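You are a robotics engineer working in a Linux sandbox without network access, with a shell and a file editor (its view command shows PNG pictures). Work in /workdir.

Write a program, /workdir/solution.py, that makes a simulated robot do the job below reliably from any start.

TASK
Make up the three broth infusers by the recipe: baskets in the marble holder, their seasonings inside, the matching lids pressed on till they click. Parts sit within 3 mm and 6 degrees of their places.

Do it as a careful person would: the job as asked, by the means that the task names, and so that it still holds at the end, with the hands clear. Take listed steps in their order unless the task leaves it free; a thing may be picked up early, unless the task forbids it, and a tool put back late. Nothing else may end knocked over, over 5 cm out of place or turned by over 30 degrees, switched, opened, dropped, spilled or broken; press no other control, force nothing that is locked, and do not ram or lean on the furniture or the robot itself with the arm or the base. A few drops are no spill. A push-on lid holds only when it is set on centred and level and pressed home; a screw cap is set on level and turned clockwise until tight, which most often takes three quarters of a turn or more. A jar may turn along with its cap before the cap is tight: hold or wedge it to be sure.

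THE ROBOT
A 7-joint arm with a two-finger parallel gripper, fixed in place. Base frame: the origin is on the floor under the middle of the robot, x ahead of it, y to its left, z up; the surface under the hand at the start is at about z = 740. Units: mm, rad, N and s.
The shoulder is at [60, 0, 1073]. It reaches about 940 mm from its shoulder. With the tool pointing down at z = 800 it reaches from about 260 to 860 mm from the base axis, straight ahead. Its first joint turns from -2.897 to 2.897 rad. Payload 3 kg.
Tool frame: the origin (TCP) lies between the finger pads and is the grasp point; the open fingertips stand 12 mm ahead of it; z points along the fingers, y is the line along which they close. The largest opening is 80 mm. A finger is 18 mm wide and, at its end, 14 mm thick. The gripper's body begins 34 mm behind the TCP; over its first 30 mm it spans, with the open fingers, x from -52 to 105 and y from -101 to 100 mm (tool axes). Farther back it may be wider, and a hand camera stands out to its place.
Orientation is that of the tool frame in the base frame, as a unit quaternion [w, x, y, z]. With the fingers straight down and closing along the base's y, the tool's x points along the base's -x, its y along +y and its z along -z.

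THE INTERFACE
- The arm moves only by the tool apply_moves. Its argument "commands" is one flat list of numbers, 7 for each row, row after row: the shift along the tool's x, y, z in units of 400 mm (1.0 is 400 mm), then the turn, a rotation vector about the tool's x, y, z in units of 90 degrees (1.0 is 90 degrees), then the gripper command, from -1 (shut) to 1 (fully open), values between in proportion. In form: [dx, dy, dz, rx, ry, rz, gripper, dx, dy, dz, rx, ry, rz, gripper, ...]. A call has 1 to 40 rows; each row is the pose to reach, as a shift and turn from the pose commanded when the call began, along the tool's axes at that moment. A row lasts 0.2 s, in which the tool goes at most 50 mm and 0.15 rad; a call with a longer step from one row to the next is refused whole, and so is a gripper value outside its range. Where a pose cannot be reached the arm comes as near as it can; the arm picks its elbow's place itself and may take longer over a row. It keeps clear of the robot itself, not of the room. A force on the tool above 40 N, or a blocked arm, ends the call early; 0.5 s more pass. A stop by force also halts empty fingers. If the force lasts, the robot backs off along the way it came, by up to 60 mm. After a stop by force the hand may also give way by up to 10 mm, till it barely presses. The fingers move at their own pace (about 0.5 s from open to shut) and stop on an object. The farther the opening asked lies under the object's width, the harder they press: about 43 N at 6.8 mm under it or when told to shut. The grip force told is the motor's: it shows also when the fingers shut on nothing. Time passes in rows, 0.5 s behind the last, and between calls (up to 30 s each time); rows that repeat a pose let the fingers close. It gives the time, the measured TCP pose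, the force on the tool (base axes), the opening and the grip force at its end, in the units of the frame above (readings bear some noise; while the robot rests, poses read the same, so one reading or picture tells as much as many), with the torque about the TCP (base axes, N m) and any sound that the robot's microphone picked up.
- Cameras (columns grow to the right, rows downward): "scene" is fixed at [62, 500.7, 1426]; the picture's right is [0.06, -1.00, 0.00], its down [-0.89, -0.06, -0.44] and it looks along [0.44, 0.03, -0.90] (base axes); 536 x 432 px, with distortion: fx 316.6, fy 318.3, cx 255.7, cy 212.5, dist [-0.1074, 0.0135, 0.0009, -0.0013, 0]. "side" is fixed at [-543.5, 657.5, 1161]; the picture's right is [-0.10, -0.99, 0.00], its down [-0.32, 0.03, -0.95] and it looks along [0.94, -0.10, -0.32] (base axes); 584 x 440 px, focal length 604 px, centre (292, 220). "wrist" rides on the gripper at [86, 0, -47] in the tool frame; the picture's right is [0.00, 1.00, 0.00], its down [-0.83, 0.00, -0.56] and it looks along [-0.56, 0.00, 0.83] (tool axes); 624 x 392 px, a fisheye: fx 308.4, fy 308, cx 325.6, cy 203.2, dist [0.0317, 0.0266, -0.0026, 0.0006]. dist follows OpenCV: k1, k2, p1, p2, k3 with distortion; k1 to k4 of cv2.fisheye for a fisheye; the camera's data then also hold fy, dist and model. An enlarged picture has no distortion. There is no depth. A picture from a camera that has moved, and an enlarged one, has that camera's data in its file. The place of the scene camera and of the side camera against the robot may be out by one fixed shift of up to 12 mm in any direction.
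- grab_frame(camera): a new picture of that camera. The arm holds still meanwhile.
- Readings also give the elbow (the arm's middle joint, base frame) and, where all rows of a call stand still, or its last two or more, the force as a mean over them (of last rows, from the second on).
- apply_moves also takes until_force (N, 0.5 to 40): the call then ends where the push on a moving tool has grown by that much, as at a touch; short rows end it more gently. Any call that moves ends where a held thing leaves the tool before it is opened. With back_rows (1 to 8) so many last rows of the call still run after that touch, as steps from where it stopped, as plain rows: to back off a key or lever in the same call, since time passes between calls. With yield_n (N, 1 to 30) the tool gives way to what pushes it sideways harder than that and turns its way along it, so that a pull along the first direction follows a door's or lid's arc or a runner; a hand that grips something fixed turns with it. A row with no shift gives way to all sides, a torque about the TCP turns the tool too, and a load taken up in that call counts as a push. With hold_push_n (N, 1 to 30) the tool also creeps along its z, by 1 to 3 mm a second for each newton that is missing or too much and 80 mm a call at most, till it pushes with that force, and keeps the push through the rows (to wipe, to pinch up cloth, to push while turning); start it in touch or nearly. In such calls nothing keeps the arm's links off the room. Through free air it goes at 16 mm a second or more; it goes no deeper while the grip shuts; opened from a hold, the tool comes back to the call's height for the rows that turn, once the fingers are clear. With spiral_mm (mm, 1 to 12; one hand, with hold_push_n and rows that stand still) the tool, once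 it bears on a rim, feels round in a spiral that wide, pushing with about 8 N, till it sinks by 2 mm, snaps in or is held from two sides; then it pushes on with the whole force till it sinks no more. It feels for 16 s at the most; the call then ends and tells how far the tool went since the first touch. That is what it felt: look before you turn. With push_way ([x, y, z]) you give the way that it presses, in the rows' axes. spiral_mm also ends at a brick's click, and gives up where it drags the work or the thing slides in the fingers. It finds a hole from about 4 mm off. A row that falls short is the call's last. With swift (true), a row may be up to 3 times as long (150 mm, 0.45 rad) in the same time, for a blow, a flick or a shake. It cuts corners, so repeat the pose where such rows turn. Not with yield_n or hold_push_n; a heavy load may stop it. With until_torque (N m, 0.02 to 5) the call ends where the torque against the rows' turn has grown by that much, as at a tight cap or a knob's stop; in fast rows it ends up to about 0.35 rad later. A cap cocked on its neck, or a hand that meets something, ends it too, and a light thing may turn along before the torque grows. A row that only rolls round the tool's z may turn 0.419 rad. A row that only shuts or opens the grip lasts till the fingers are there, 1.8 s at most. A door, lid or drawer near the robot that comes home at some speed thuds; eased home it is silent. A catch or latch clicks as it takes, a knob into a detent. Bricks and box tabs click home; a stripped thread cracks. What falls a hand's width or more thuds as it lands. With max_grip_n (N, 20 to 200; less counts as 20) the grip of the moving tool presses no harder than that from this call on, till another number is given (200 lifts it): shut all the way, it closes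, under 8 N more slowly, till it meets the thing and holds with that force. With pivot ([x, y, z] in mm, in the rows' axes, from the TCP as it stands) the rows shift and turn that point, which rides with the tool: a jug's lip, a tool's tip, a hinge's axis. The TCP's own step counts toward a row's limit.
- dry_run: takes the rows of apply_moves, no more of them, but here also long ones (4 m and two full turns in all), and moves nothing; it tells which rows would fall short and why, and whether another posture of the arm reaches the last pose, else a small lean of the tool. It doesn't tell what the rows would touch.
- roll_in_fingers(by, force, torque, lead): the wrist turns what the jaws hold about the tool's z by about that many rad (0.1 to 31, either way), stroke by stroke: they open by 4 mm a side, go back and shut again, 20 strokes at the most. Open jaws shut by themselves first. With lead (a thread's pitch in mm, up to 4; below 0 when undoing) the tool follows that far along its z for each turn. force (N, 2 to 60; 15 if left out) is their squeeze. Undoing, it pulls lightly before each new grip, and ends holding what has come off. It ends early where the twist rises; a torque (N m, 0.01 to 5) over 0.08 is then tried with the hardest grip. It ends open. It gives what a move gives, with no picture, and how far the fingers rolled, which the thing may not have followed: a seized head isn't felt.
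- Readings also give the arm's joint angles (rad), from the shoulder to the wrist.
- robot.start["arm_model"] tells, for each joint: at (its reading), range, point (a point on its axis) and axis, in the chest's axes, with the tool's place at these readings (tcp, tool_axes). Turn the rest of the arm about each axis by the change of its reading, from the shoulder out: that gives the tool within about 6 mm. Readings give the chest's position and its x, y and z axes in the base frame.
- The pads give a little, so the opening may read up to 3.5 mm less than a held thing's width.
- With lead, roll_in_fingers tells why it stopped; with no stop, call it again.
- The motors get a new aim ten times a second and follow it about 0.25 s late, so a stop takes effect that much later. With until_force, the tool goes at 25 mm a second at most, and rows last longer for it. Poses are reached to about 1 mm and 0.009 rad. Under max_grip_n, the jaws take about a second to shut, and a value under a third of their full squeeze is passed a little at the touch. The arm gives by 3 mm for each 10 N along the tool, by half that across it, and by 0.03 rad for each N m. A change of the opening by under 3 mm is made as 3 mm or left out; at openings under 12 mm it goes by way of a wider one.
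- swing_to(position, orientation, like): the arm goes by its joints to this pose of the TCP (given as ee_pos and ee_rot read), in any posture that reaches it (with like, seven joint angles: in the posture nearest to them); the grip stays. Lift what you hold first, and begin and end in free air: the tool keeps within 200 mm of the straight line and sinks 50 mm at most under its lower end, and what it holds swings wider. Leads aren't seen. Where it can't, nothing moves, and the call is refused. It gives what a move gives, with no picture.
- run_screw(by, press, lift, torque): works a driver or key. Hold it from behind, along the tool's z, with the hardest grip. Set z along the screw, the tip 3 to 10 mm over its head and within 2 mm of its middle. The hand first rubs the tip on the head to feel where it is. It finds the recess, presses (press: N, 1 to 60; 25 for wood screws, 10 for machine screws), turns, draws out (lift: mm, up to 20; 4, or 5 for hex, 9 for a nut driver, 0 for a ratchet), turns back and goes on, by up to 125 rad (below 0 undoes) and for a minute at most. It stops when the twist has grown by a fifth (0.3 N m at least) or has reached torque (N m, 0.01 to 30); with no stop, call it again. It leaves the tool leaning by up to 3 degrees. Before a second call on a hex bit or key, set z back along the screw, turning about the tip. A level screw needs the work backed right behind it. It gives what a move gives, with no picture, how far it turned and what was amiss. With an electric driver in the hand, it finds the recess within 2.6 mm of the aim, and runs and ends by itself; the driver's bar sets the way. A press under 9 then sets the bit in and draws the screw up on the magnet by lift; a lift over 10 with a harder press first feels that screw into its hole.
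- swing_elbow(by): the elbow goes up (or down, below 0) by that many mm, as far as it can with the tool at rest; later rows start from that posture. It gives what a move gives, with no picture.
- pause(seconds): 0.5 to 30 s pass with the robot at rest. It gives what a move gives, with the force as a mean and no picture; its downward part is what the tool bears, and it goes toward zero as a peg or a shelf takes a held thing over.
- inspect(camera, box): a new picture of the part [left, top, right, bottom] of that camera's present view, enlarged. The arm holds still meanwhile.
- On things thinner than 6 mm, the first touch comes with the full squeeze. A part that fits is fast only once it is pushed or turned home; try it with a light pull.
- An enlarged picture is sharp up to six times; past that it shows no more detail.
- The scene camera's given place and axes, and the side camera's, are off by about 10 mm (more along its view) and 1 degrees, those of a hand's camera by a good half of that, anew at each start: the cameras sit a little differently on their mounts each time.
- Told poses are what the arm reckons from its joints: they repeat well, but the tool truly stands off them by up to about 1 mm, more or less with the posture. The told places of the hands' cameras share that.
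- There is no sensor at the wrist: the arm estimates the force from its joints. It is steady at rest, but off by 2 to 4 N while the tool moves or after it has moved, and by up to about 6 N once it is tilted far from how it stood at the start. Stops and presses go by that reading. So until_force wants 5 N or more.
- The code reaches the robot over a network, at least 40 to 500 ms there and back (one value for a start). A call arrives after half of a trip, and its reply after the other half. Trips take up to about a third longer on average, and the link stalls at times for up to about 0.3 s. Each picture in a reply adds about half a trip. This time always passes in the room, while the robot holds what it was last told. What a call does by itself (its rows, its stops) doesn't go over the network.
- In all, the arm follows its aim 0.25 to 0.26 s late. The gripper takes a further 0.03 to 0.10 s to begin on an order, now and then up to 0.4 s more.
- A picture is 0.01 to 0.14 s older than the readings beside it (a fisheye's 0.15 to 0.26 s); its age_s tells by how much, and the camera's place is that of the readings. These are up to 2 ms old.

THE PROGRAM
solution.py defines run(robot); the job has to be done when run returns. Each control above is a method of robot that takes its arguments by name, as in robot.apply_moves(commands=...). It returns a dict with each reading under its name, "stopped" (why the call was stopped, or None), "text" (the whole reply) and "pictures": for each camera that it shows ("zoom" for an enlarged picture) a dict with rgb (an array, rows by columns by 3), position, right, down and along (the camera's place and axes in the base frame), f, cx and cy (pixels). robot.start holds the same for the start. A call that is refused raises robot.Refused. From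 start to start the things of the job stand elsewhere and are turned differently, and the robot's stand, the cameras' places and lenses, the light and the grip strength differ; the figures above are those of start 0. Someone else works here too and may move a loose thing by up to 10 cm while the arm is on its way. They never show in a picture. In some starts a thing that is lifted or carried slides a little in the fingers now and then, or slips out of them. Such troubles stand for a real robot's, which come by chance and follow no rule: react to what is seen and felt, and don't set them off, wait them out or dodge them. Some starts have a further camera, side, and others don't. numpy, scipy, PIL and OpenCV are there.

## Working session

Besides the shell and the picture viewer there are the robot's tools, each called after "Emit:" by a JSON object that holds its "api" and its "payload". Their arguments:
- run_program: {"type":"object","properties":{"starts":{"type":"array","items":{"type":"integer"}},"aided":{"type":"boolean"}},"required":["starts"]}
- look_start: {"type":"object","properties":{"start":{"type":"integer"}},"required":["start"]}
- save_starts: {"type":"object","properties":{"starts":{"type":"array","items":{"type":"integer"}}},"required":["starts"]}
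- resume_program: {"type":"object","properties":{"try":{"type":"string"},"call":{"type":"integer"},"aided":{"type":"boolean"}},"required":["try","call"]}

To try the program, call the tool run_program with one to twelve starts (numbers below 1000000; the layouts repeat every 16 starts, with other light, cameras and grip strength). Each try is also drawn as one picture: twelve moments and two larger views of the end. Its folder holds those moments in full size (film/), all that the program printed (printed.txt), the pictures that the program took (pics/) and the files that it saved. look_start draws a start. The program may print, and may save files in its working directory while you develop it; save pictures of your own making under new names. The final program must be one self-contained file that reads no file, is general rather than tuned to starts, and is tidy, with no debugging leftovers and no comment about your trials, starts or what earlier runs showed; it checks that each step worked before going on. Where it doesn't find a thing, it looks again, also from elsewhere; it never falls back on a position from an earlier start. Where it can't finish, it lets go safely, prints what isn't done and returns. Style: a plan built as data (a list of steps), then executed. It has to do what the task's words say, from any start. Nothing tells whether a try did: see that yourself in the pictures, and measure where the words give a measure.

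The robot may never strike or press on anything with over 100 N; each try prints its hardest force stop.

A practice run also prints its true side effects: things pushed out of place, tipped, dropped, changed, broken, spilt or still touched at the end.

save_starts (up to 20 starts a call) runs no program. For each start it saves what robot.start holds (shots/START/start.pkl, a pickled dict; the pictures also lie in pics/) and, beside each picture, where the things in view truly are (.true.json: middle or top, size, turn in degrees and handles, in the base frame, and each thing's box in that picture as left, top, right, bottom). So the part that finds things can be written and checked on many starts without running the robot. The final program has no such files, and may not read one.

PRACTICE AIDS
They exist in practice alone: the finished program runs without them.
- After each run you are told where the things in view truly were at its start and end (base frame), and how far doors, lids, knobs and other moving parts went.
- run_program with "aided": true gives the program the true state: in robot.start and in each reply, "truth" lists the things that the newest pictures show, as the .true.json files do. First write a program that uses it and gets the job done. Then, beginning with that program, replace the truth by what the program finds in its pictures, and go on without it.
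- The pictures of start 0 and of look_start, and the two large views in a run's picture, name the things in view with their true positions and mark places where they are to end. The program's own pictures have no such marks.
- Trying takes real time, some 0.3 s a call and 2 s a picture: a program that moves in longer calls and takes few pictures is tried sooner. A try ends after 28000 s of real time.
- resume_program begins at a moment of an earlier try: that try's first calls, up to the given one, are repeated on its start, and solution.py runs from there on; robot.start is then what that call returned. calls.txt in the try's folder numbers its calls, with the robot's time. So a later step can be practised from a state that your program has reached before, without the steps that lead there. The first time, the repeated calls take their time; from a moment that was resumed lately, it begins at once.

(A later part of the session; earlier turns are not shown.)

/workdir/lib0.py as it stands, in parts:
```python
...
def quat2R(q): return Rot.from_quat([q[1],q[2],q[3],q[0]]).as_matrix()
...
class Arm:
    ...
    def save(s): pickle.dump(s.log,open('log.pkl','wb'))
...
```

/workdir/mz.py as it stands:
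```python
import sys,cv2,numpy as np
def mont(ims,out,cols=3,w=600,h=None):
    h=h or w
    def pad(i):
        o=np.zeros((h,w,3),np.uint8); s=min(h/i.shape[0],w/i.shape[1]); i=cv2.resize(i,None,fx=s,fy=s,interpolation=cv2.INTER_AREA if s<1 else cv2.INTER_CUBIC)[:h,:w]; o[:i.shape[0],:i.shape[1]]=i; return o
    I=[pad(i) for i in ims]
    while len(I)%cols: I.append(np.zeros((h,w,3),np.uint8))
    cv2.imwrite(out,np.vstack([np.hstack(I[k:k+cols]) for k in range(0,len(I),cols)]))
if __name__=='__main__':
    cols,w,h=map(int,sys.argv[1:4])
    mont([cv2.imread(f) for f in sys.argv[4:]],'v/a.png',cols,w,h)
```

View /workdir/v/a.png

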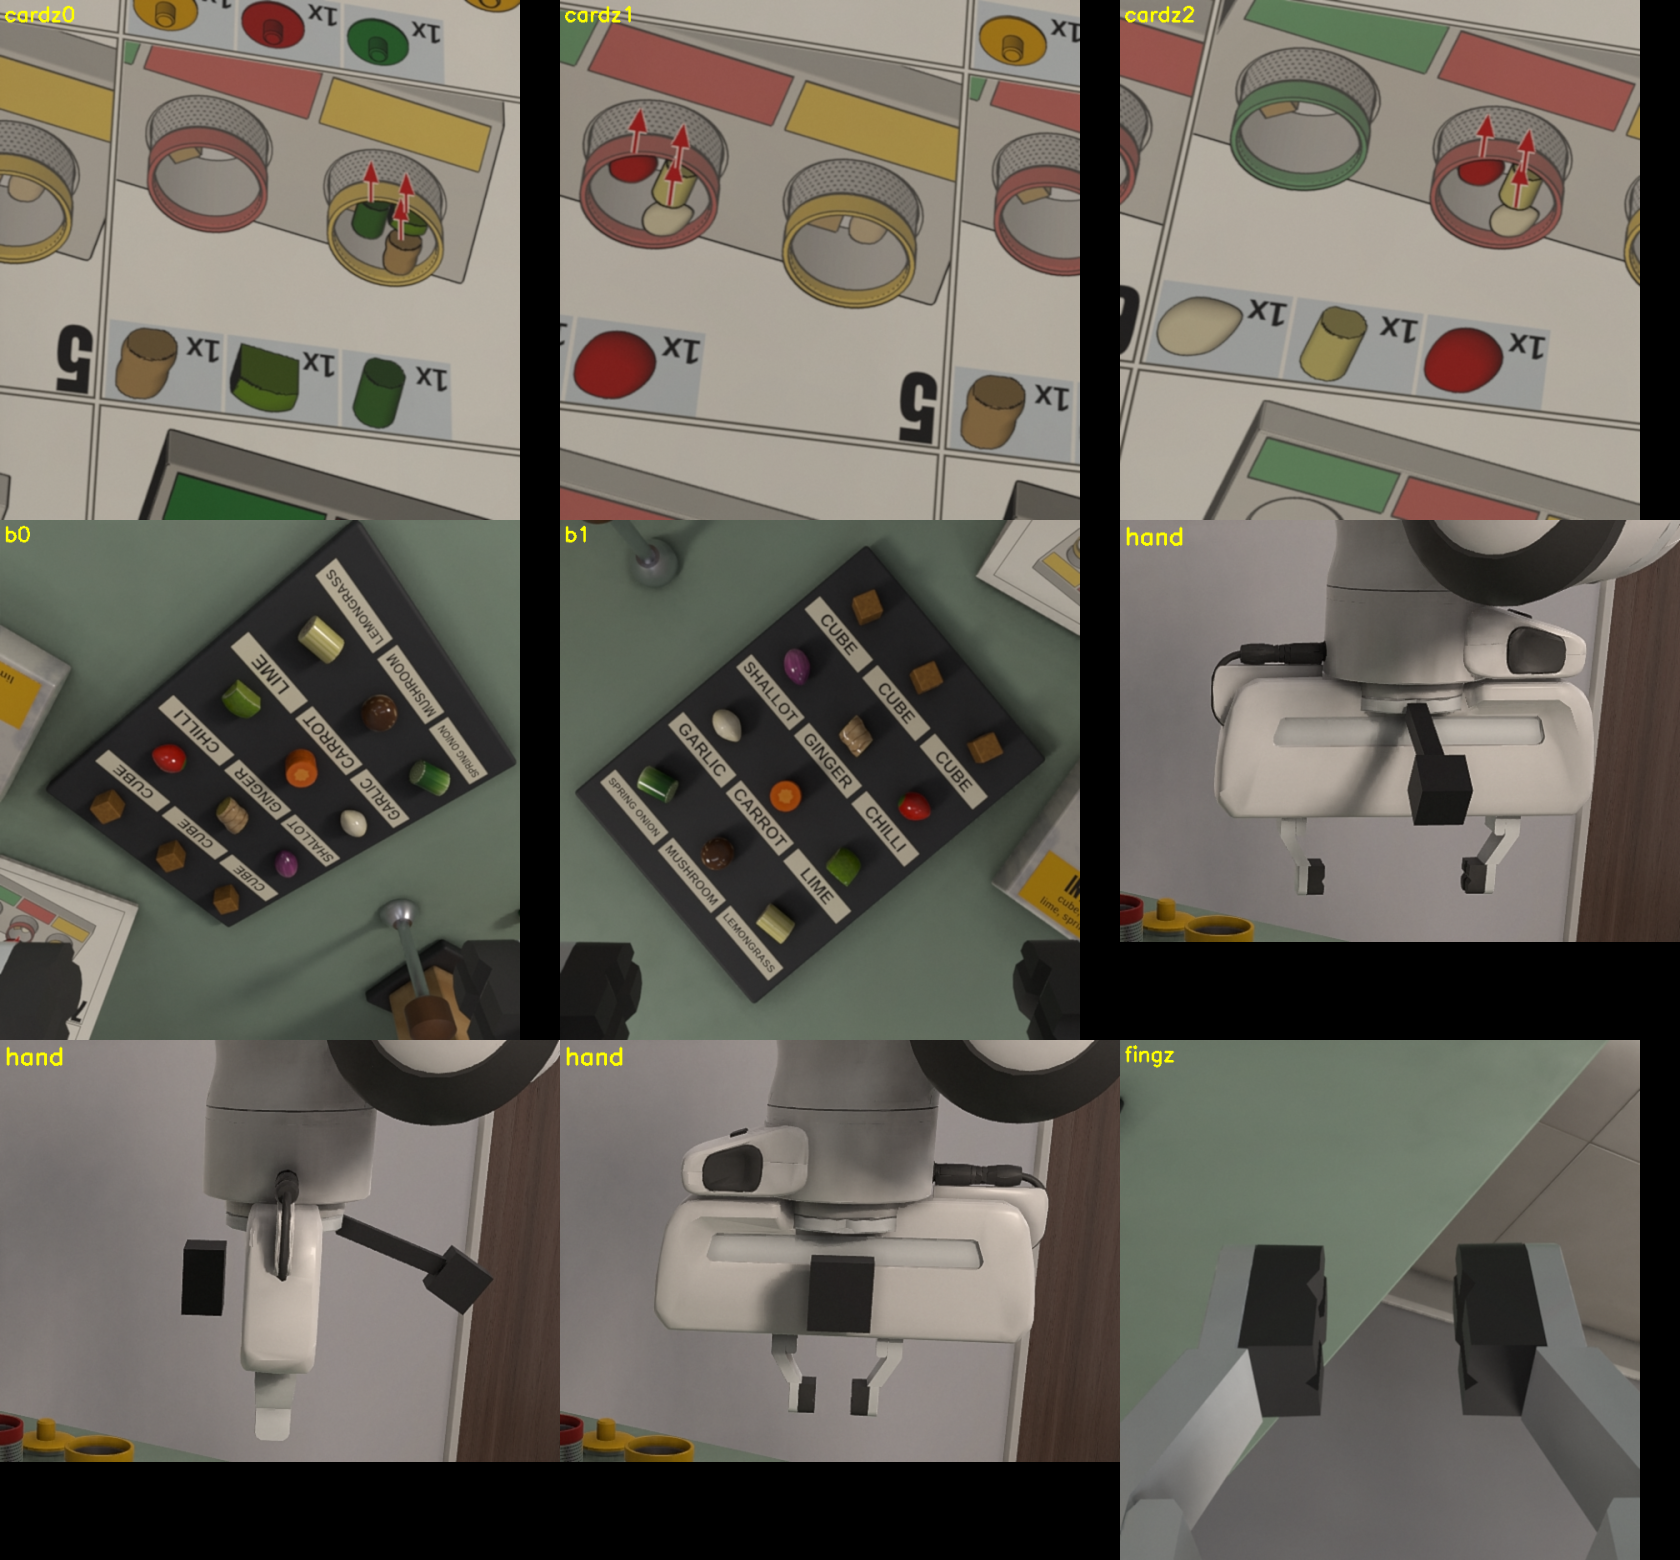

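```bash
cd /workdir; cat > ba.py <<'E'
import pickle,cv2,numpy as np,sys
from scipy.spatial.transform import Rotation as Rot
from scipy.optimize import least_squares
from lib0 import quat2R
np.set_printoptions(precision=3,suppress=True,linewidth=150)
L=[e for e in pickle.load(open('runs/005_start0/log.pkl','rb')) if e['tag']!='hand']
def told(p):
    R=np.stack([p['right'],p['down'],p['along']],1); u,_,vt=np.linalg.svd(R); return u@vt,np.array(p['position'],float)
T=[];Q=[]
for e in L:
    R,c=told(e['pic']); Rt=quat2R(e['ee_rot']); T.append(Rt.T@(c-e['ee_pos'])); Q.append((Rot.from_matrix(Rt.T@R)))
print(np.mean(T,0),np.std(T,0)); print(Rot.concatenate(Q).mean().as_matrix().round(4))
V=[e for e in L if 'model' not in e['pic'] and e['tag'] not in('fingz','l2')]
sift=cv2.SIFT_create(contrastThreshold=0.02)
F=[sift.detectAndCompute(cv2.cvtColor(e['pic']['rgb'],cv2.COLOR_RGB2GRAY),None) for e in V]
def ray(p,uv): return np.c_[(uv[:,0]-p['cx'])/p['f'],(uv[:,1]-p['cy'])/p['f'],np.ones(len(uv))]
M=[]
bf=cv2.BFMatcher()
for i in range(len(V)):
  for j in range(i):
    if np.linalg.norm(V[i]['pic']['position']-V[j]['pic']['position'])<30: continue
    m=[a for a,b in bf.knnMatch(F[i][1],F[j][1],k=2) if a.distance<0.7*b.distance]
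    if len(m)<10: continue
    a=np.array([F[i][0][x.queryIdx].pt for x in m]); b=np.array([F[j][0][x.trainIdx].pt for x in m])
    M.append((i,j,ray(V[i]['pic'],a),ray(V[j]['pic'],b)))
def pose(e,x):
    R,c=told(e['pic']); return R@Rot.from_rotvec(x[3:6]/300).as_matrix(),c+R@x[:3]
def res(x,M):
    out=[]
    for i,j,a,b in M:
        Ri,ci=pose(V[i],x);Rj,cj=pose(V[j],x); da=a@Ri.T; db=b@Rj.T; n=np.cross(da,db); n/=np.linalg.norm(n,axis=1)[:,None]; out.append(n@(ci-cj))
    return np.concatenate(out)
x=np.zeros(6)
for sc in (3,1,0.4): x=least_squares(res,x,args=(M,),loss='cauchy',f_scale=sc).x; r=res(x,M); print(x,len(r),np.median(abs(r)))
for m in M: r=res(x,[m]); print(V[m[0]]['tag'],V[m[1]]['tag'],len(r),np.median(r).round(2),end=' | ')
np.save('x0.npy',x)
E
python3 ba.py; python3 - <<'E'
import json,glob
S={}
for s in range(16):
    for f in glob.glob(f'/workdir/shots/{s}/pics/*scene.true.json'):
        for t in json.load(open(f))['things']: S.setdefault(t['name'],set()).add((tuple(t['size']),tuple(t['foot_top_z'])))
print()
for k in S: print(k,S[k])
E
```

```text
[ 85.817   0.007 -47.633] [0.251 0.317 0.19 ]
[[-0.001 -0.827 -0.562]
 [ 1.    -0.001 -0.001]
 [ 0.    -0.562  0.827]]

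yellow infuser basket {((58.0, 58.0, 55.0), (740.0, 795.0))}
bouillon cube {((15.0, 15.0, 15.0), (752.0, 767.0))}
ginger chunk {((22.0, 18.0, 15.0), (752.0, 767.0))}
lime chunk {((18.0, 18.0, 17.0), (752.0, 769.0))}
spring onion chunk {((22.0, 16.0, 15.0), (752.0, 767.0))}
red infuser basket {((58.0, 58.0, 55.0), (740.0, 795.0))}
small peeled clove {((24.0, 17.0, 15.0), (752.0, 767.0))}
lemongrass chunk {((22.0, 16.0, 15.0), (752.0, 767.0))}
red cherry pepper {((22.0, 18.0, 17.0), (752.0, 769.0))}
green infuser basket {((58.0, 58.0, 55.0), (740.0, 795.0))}
carrot chunk {((20.0, 20.0, 15.0), (752.0, 767.0))}
mushroom cap {((21.0, 21.0, 16.0), (752.0, 767.0))}
small shallot {((24.0, 16.0, 16.0), (752.0, 768.0))}
yellow infuser lid {((59.0, 59.0, 30.0), (740.0, 770.0))}Traceback (most recent call last):
  File "/workdir/ba.py", line 22, in <module>
    m=[a for a,b in bf.knnMatch(F[i][1],F[j][1],k=2) if a.distance<0.7*b.distance]
                    ~~~~~~~~~~~^^^^^^^^^^^^^^^^^^^^^
cv2.error: OpenCV(4.12.0) /io/opencv/modules/features2d/src/matchers.cpp:761: error: (-215:Assertion failed) _queryDescriptors.type() == trainDescType in function 'knnMatchImpl'
```

```bash
cd /workdir; sed -i "s/    if np.linalg.norm(V\[i\]/    if F[i][1] is None or F[j][1] is None or len(F[j][1])<3 or np.linalg.norm(V[i]/" ba.py; python3 ba.py | tail -4; cat > orth0.py <<'E'
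import pickle,cv2,numpy as np,sys
from scipy.spatial.transform import Rotation as Rot
from mz import mont
L={e['tag']:e for e in pickle.load(open('runs/005_start0/log.pkl','rb'))}
x=np.load('x0.npy')
def told(p):
    R=np.stack([p['right'],p['down'],p['along']],1); u,_,vt=np.linalg.svd(R); return u@vt,np.array(p['position'],float)
def pose(e):
    R,c=told(e['pic']); return R@Rot.from_rotvec(x[3:6]/300).as_matrix(),c+R@x[:3]
def ortho(tag,c0,yaw,z,w,h,s):
    e=L[tag]; R,c=pose(e); p=e['pic']
    u,v=np.meshgrid((np.arange(w*s)-w*s/2)/s,(h*s/2-np.arange(h*s))/s)
    P=np.stack([c0[0]+u*np.cos(yaw)-v*np.sin(yaw),c0[1]+u*np.sin(yaw)+v*np.cos(yaw),np.full_like(u,z)],-1)
    q=(P-c)@R
    im=cv2.remap(p['rgb'],(p['cx']+p['f']*q[...,0]/q[...,2]).astype('f4'),(p['cy']+p['f']*q[...,1]/q[...,2]).astype('f4'),cv2.INTER_CUBIC)[...,::-1].copy()
    for k in range(-200,201,10):
        cv2.line(im,(int(w*s/2+k*s),0),(int(w*s/2+k*s),14 if k%50==0 else 7),(0,255,255)); cv2.line(im,(0,int(h*s/2+k*s)),(14 if k%50==0 else 7,int(h*s/2+k*s)),(0,255,255))
    return im
if __name__=='__main__':
    mont([ortho(t,(425,590),-0.69,765,300,150,3) for t in ('h5','h0','h1','h3')],'v/a.png',2,900,450)
E
python3 orth0.py
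```

```text
[-2.184 -0.369 -7.155 -1.891  1.037  0.444] 9012 0.6328209656276078
[-2.217 -0.304 -7.69  -1.812  1.025  0.474] 9012 0.620142348158339
[-2.247 -0.097 -7.816 -1.624  1.031  0.437] 9012 0.6091607668094221
h1 h0 212 0.56 | h2 h0 395 0.3 | h2 h1 288 -0.57 | card0 h0 249 -0.02 | card0 h1 114 -67.88 | card0 h2 95 -0.61 | cardz0 h0 47 -59.68 | cardz0 h1 34 -142.63 | cardz0 h2 22 3.61 | cardz1 h0 33 0.4 | cardz1 h1 34 -144.56 | cardz1 h2 18 -7.62 | cardz2 h0 25 71.74 | cardz2 h1 18 -129.36 | cardz2 h2 16 27.28 | b0 h0 75 -162.09 | b0 h1 29 73.37 | b0 h2 21 98.05 | b0 card0 37 146.88 | b0 cardz0 12 -152.12 | h3 h0 240 -0.84 | h3 h1 216 -0.17 | h3 h2 299 0.08 | h3 card0 29 104.03 | h3 cardz0 14 188.13 | h3 cardz1 12 94.25 | h3 cardz2 19 132.89 | h3 b0 21 173.64 | h4 h0 233 0.05 | h4 h1 179 -0.02 | h4 h2 256 0.37 | h4 card0 20 151.94 | h4 cardz0 13 168.39 | h4 b0 22 183.94 | h4 h3 340 0.69 | h5 h0 275 -0.17 | h5 h1 267 -0.26 | h5 h2 346 -0.38 | h5 card0 36 26.62 | h5 cardz1 20 38.53 | h5 b0 23 238.0 | h5 h3 247 -0.17 | h5 h4 279 0.04 | b1 h0 85 -313.82 | b1 h1 62 -58.75 | b1 h2 37 -66.88 | b1 card0 63 -186.94 | b1 cardz0 29 -232.92 | b1 cardz1 22 -232.25 | b1 b0 265 0.37 | b1 h3 17 -39.01 | b1 h4 55 44.42 | b1 h5 51 0.95 | h6 h0 167 0.77 | h6 h1 197 -0.19 | h6 h2 336 0.44 | h6 card0 17 51.39 | h6 cardz0 18 35.52 | h6 cardz1 16 62.36 | h6 cardz2 12 15.51 | h6 b0 16 249.01 | h6 h3 200 0.06 | h6 h4 175 0.08 | h6 h5 204 0.65 | h6 b1 18 -63.03 | h7 h0 190 -1.11 | h7 h1 265 -1.96 | h7 h2 264 -1.3 | h7 card0 23 -8.6 | h7 cardz0 12 -16.7 | h7 cardz2 11 -26.79 | h7 b0 23 150.72 | h7 h3 174 0.13 | h7 h4 200 0.58 | h7 h5 328 -0.13 | h7 b1 32 33.72 | h7 h6 209 -0.31 | k2 h1 11 -1.52 | k2 l1 28 1.88 | 
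```

View /workdir/v/a.png

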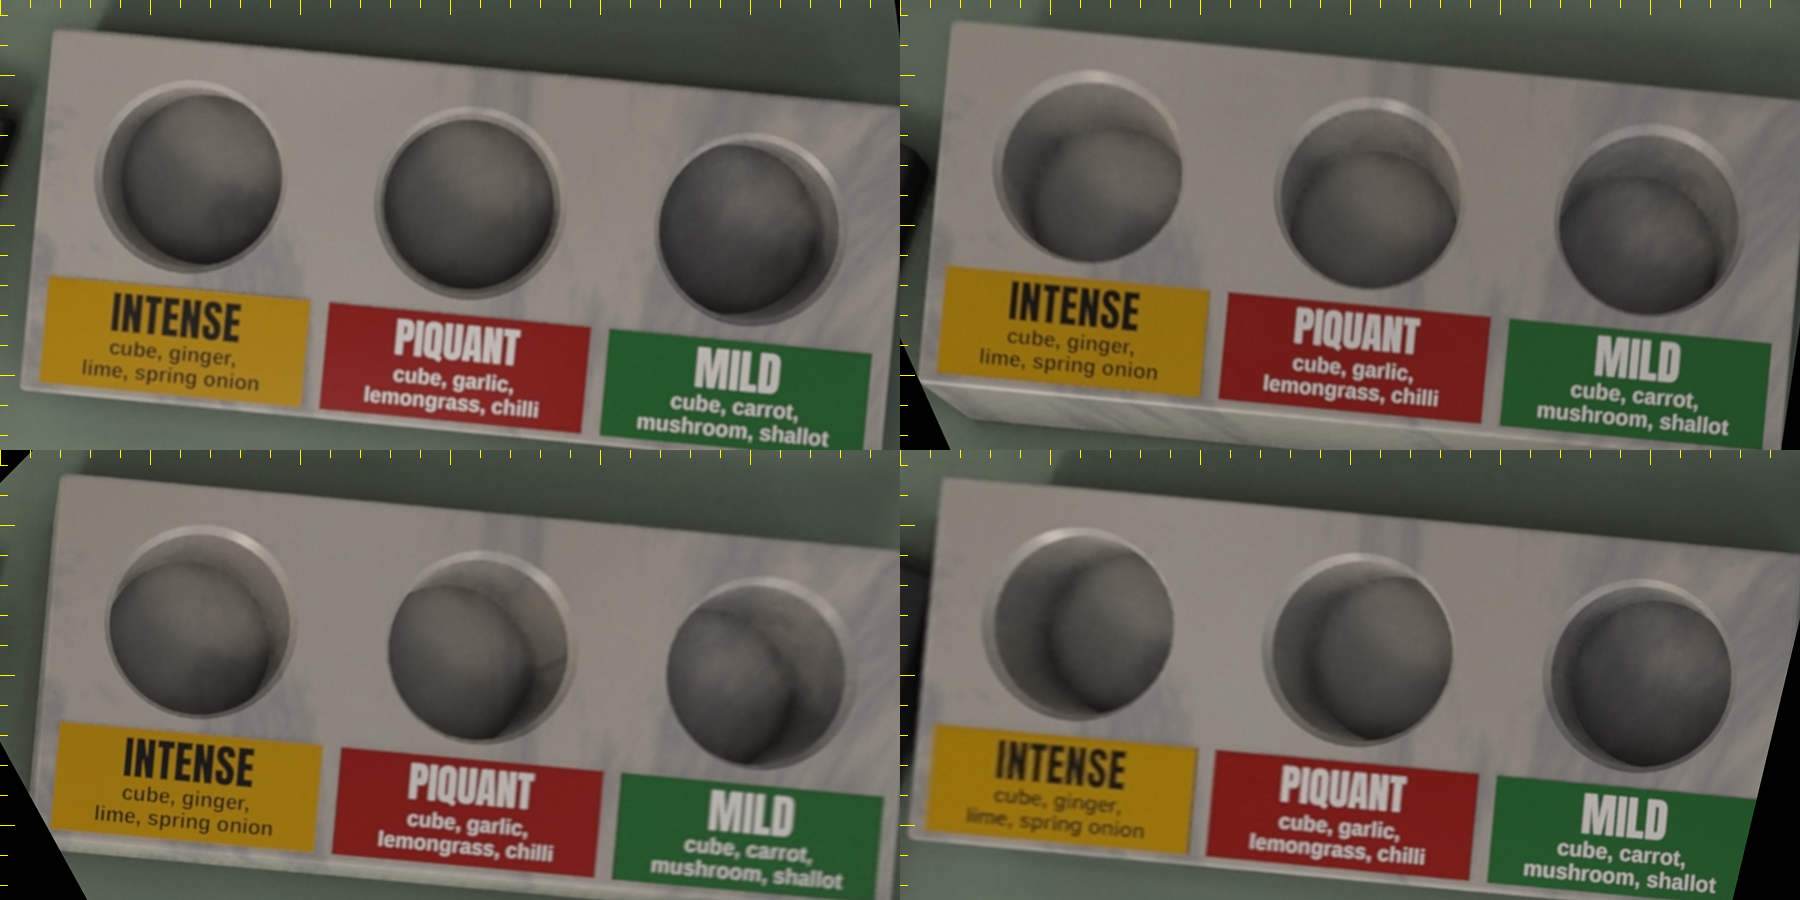

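```bash
cd /workdir; cat > vis0.py <<'E'
import pickle,cv2,numpy as np
from scipy.spatial.transform import Rotation as Rot
from scipy.optimize import least_squares
from scipy.ndimage import gaussian_filter1d
np.set_printoptions(precision=2,suppress=True,linewidth=150)
class View:
    def __init__(s,p,mount=np.zeros(6)):
        s.p=p; s.rgb=p['rgb'].astype('f4'); R=np.stack([p['right'],p['down'],p['along']],1); u,_,vt=np.linalg.svd(R); s.R0=u@vt; s.c0=np.array(p['position'],float); s.set(mount)
    def set(s,x): s.R=s.R0@Rot.from_rotvec(x[3:6]/300).as_matrix(); s.c=s.c0+s.R0@x[:3]
    def project(s,P):
        q=(P-s.c)@s.R; p=s.p
        if p.get('model')=='fisheye':
            r=np.hypot(q[...,0],q[...,1])+1e-9; t=np.arctan2(r,q[...,2]); k=p['dist']; t2=t*t
            m=t*(1+t2*(k[0]+t2*(k[1]+t2*(k[2]+t2*k[3]))))/r
        else: m=1/np.maximum(q[...,2],1e-3)
        return np.stack([p['cx']+p['f']*q[...,0]*m,p['cy']+p.get('fy',p['f'])*q[...,1]*m],-1)
    def sample(s,uv,img=None):
        uv=uv.astype('f4'); return cv2.remap(s.rgb if img is None else img,uv[...,0],uv[...,1],cv2.INTER_LINEAR,borderValue=(np.nan,)*3)
def tint(rgb,c):
    r,g,b=rgb[...,0],rgb[...,1],rgb[...,2]; t=r+g+b+20
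    return {'red':(r-g-np.abs(g-b))/t*2.2,'yellow':(np.minimum(r*0.85,g*1.15)-b)/t*3.2,'green':(g-np.maximum(r,b*0.8)*1.15)/t*4}[c]
def edges(v,P,N,c,reach):
    uv=v.project(P); T=N[1]; t=v.project(P+T*0.1)-uv; n=np.stack([t[:,1],-t[:,0]],1); n/=np.linalg.norm(n,axis=1)[:,None]
    o=v.project(P+N[0]*0.1)-uv; n*=np.sign((o*n).sum(1))[:,None]
    k=np.arange(-reach,reach+.01,0.5); f=tint(v.sample(uv[:,None]+n[:,None]*k[:,None]),c)
    g=-gaussian_filter1d(np.clip(f,0,2),2.5,axis=1,order=1,mode='nearest'); ok=np.isfinite(g).all(1); g=np.nan_to_num(g)
    i=np.clip(g.argmax(1),1,len(k)-2); r=np.arange(len(i)); a,b,d=g[r,i-1],g[r,i],g[r,i+1]
    off=k[i]+0.25*np.clip((a-d)/(a-2*b+d-1e-9),-2,2); ok&=b>0.03
    return uv+n*off[:,None],n,ok
def ortho(v,c0,yaw,z,w,h,s):
    u,t=np.meshgrid((np.arange(w*s)-w*s/2)/s,(h*s/2-np.arange(h*s))/s)
    P=np.stack([c0[0]+u*np.cos(yaw)-t*np.sin(yaw),c0[1]+u*np.sin(yaw)+t*np.cos(yaw),np.full_like(u,z)],-1)
    im=np.nan_to_num(v.sample(v.project(P)))[...,::-1].astype('u1').copy()
    st=10 if s>1.5 else 50
    for k in range(-1000,1001,st):
        l=14 if k%(5*st)==0 else 7
        cv2.line(im,(int(w*s/2+k*s),0),(int(w*s/2+k*s),l),(0,255,255)); cv2.line(im,(0,int(h*s/2+k*s)),(l,int(h*s/2+k*s)),(0,255,255))
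    return im
E
cat > meas1.py <<'E'
from vis0 import *
from mz import mont
L={e['tag']:e for e in pickle.load(open('runs/005_start0/log.pkl','rb'))}
x=np.load('x0.npy')
tags=['h0','h1','h2','h3','h4','h5','h6','h7']; V=[View(L[t]['pic'],x) for t in tags]
def labels(h,k,g):
    pitch,w,d=g; t=np.linspace(-.9,.9,16); P=[];N=[];T=[]
    for n in ((1,0),(-1,0),(0,1),(0,-1)):
        n=np.array([*n,0.]); tt=np.cross([0,0,1],n)
        P.append((n+t[:,None]*tt)*[w/2,d/2,0]+[k*pitch,-51.5,0]); N+=[n]*16; T+=[tt]*16
    R=Rot.from_euler('z',h[3]/100).as_matrix()
    return np.vstack(P)@R.T+h[:3],(np.array(N)@R.T,np.array(T)@R.T)
p=np.r_[434,591,770,-78.5,94,88,35,x]
for reach in (14,8,4,4):
    E=[]
    for i,v in enumerate(V):
        v.set(p[7:])
        for k,c in zip((-1,0,1),('yellow','red','green')):
            E.append((i,k,*edges(v,*labels(p[:4],k,p[4:7]),c,reach)))
    def res(p,sel=None):
        for v in V: v.set(p[7:])
        return np.concatenate([(((V[i].project(labels(p[:4],k,p[4:7])[0])-uv)*n).sum(1))[ok] for i,k,uv,n,ok in E if sel is None or i==sel])
    p=least_squares(res,p,loss='soft_l1',f_scale=1).x; r=res(p); print(p,len(r),np.median(abs(r)))
for i,t in enumerate(tags):
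    s=least_squares(lambda d:res(p+np.r_[d,np.zeros(9)],i),np.zeros(4),loss='soft_l1',f_scale=.5); e=L[t]
    from lib0 import quat2R
    print(t,s.x,np.median(abs(s.fun)).round(2),quat2R(e['ee_rot']).T@(e['pic']['position']-e['ee_pos']))
np.save('x0.npy',p[7:])
for v in V: v.set(p[7:])
def rings(im,s):
    for k in (-1,0,1):
        for r in (28,31): 
            for a in np.arange(0,6.28,0.26): cv2.circle(im,(int(round(im.shape[1]/2+(k*p[4]+r*np.cos(a))*s)),int(round(im.shape[0]/2+r*np.sin(a)*s))),1,(0,0,255),-1)
    return im
mont([rings(ortho(V[i],p[:2],p[3]/100,p[2],310,150,5),5) for i in (5,0)],'v/a.png',1,1550,750)
E
python3 meas1.py
```

```text
[433.24 589.52 770.43 -76.44  92.37  85.73  34.48  -3.91  -0.81  -8.27  -2.36   2.86  -5.18] 1369 0.6123824535798328
[433.26 589.55 770.38 -76.29  92.25  85.61  34.49  -3.88  -0.62  -8.05  -2.13   2.81  -5.73] 1408 0.6055937544495831
[433.27 589.56 770.4  -76.27  92.23  85.59  34.48  -3.87  -0.62  -8.    -2.13   2.81  -5.81] 1412 0.5998653915466701
[433.27 589.56 770.4  -76.27  92.23  85.59  34.48  -3.87  -0.62  -7.99  -2.13   2.81  -5.81] 1412 0.6063758842975417
h0 [-0.39 -0.11 -0.35  0.24] 0.12 [ 85.73   0.5  -47.53]
h1 [0.1  0.03 0.45 0.4 ] 0.21 [ 86.57  -0.03 -47.7 ]
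h2 [ 0.3  -0.02  0.65  0.1 ] 0.16 [ 85.98   0.21 -48.02]
h3 [-0.91  0.51 -0.33  0.13] 0.08 [ 85.47   0.2  -47.52]
h4 [-0.26 -0.31 -0.85 -0.12] 0.1 [ 85.57  -0.22 -47.49]
h5 [-0.1  -0.04  0.35 -0.18] 0.22 [ 85.87  -0.19 -47.43]
h6 [ 0.41  0.01  0.64 -0.34] 0.26 [ 85.94  -0.56 -47.59]
h7 [-0.84  1.09 -0.23  0.01] 0.15 [ 86.32  -0.42 -47.87]
```

View /workdir/v/a.png

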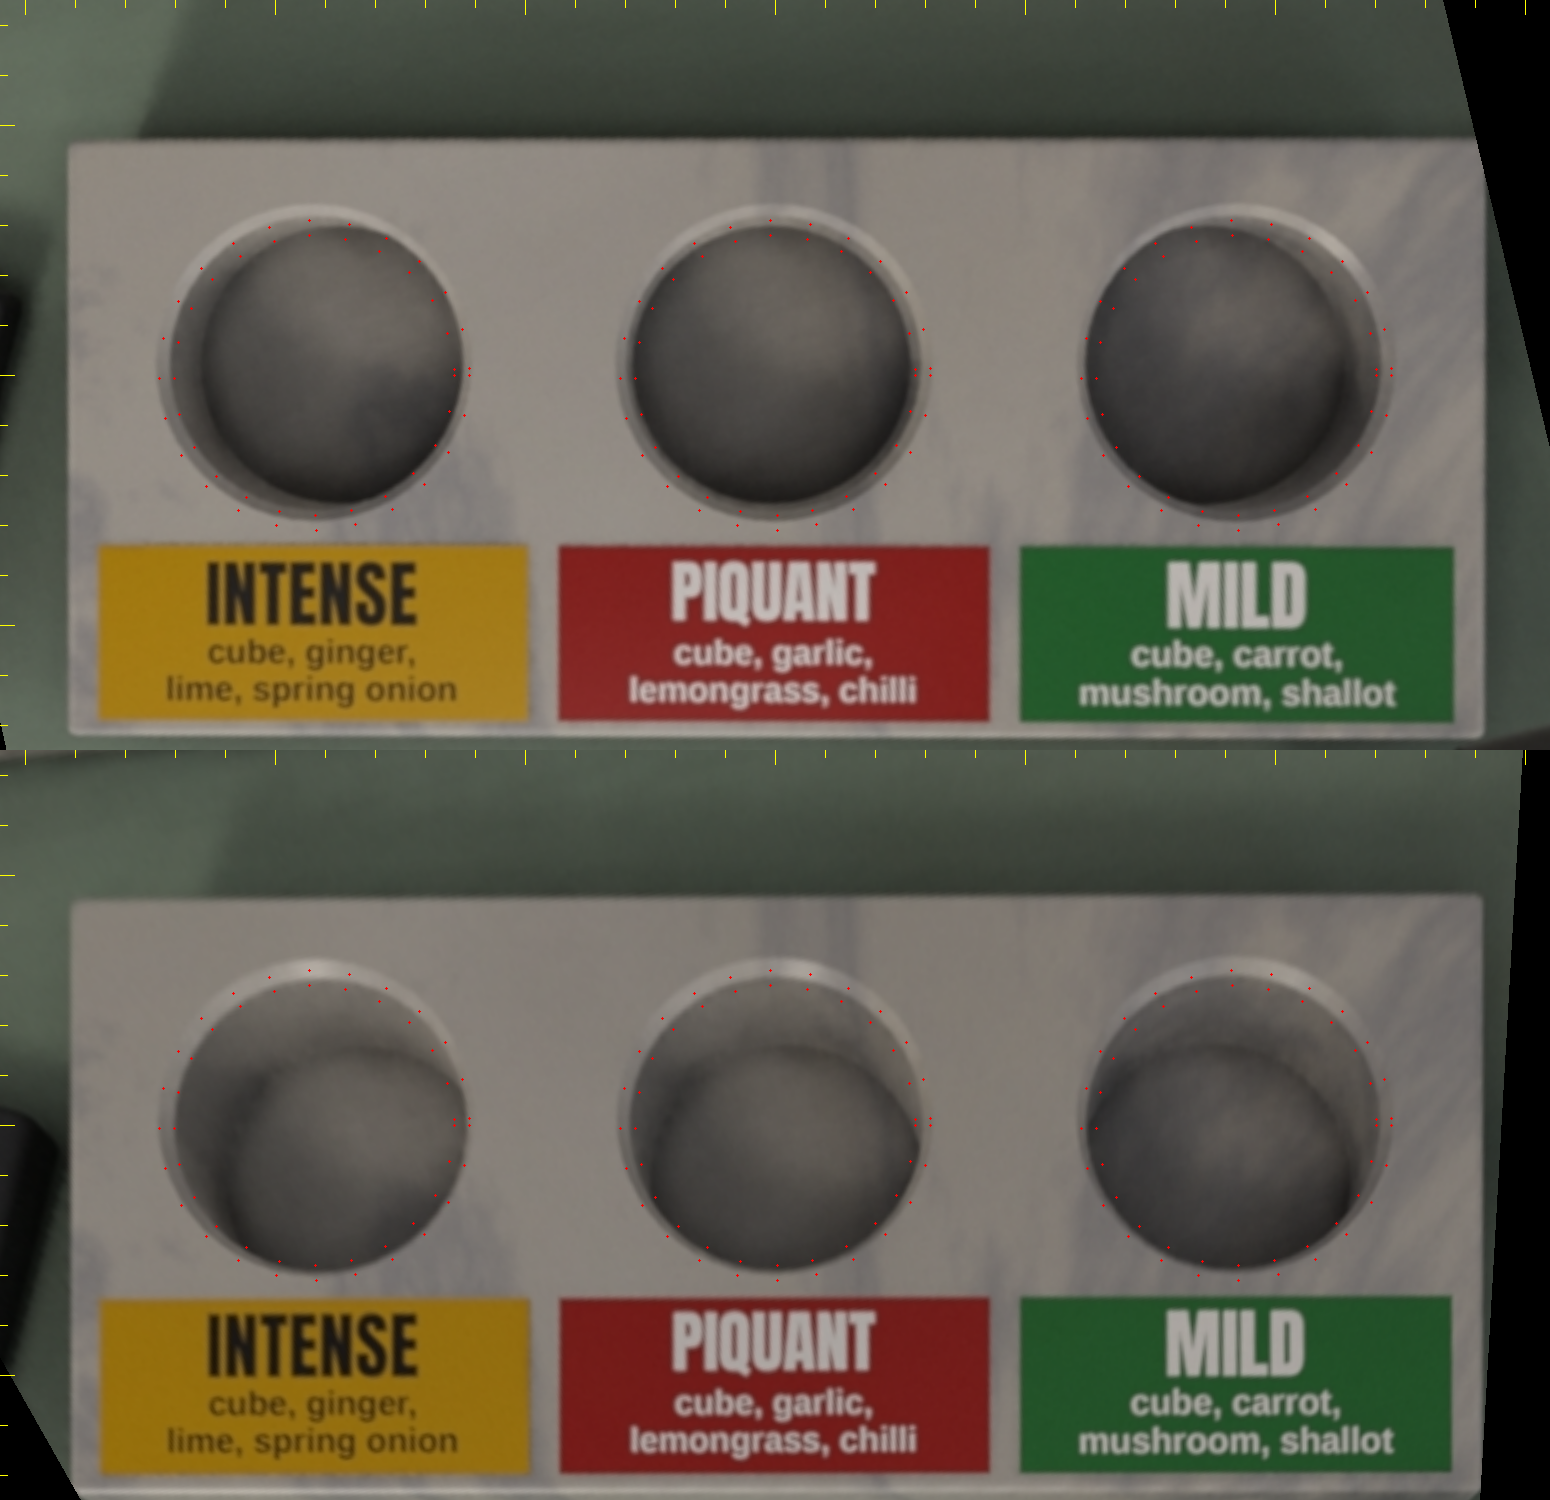

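```bash
cd /workdir; cat > meas2.py <<'E'
from vis0 import *
from mz import mont
L={e['tag']:e for e in pickle.load(open('runs/005_start0/log.pkl','rb'))}
x=np.load('x0.npy')
A=np.arange(0,2*np.pi,2*np.pi/72); U=np.c_[np.cos(A),np.sin(A),0*A]; T=np.c_[-np.sin(A),np.cos(A),0*A]
def band(v,c,r,z0,z1,sg):
    P=np.r_[c,0]+U*r; face=((v.c-P)*U*sg).sum(1)>0; P[:,2]=np.where(face,z0,z1); return P,(U*sg,T)
def fit(V,model,p,c):
    for reach in (16,8,4,4):
        E=[(v,k,*edges(v,*m,c,reach)) for v in V for k,m in enumerate(model(v,p))]
        def res(p): return np.concatenate([(((v.project(model(v,p)[k][0])-uv)*n).sum(1))[ok] for v,k,uv,n,ok in E])
        s=least_squares(res,p,loss='cauchy',f_scale=1); p=s.x
    print(p,len(s.fun),np.median(abs(s.fun))); return p
Vk=[View(L[t]['pic'],x) for t in('k0','k1','k2')]; Vl=[View(L[t]['pic'],x) for t in('l0','l1')]
mk=lambda v,p:[band(v,p[:2],p[2],p[4],p[5],1),band(v,p[:2],p[3],p[6],p[5],-1)]
pk=fit(Vk,mk,np.array([412,410,29,25,783,795,790.]),'green')
ml=lambda v,p:[band(v,p[:2],p[2],p[3],p[4],1)]
pl=fit(Vl,ml,np.array([567,345,29.5,746,750.]),'green')
ims=[]
for V,m,p in((Vk,mk,pk),(Vl,ml,pl)):
    for v in V:
        im=np.clip(v.rgb[...,::-1]*1.6,0,255).astype('u1').copy()
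        for P,_ in m(v,p):
            for q in v.project(P): cv2.circle(im,tuple(np.round(q).astype(int)),1,(0,0,255),-1)
        if m is ml:
            for r,z in((8,770),(25,740)):
                for q in v.project(np.r_[p[:2],z]+U[::2]*r): cv2.circle(im,tuple(np.round(q).astype(int)),1,(255,255,0),-1)
        else:
            for r,z in((28,740),(25,742)):
                for q in v.project(np.r_[p[:2],z]+U[::2]*r): cv2.circle(im,tuple(np.round(q).astype(int)),1,(255,255,0) if r>26 else (0,255,255),-1)
        ims.append(im[100:524,100:524])
ims.append(L['l2']['pic']['rgb'][...,::-1])
mont(ims,'v/a.png',3,520,520)
E
python3 meas2.py
```

```text
[410.68 411.29  29.78  26.93 782.35 794.64 785.76] 374 1.0004348211671066
[567.  345.   29.5 746.  750. ] 0 nan
numpy/_core/fromnumeric.py:3860: RuntimeWarning: Mean of empty slice.
  return _methods._mean(a, axis=axis, dtype=dtype,
numpy/_core/_methods.py:144: RuntimeWarning: invalid value encountered in scalar divide
  ret = ret.dtype.type(ret / rcount)
```

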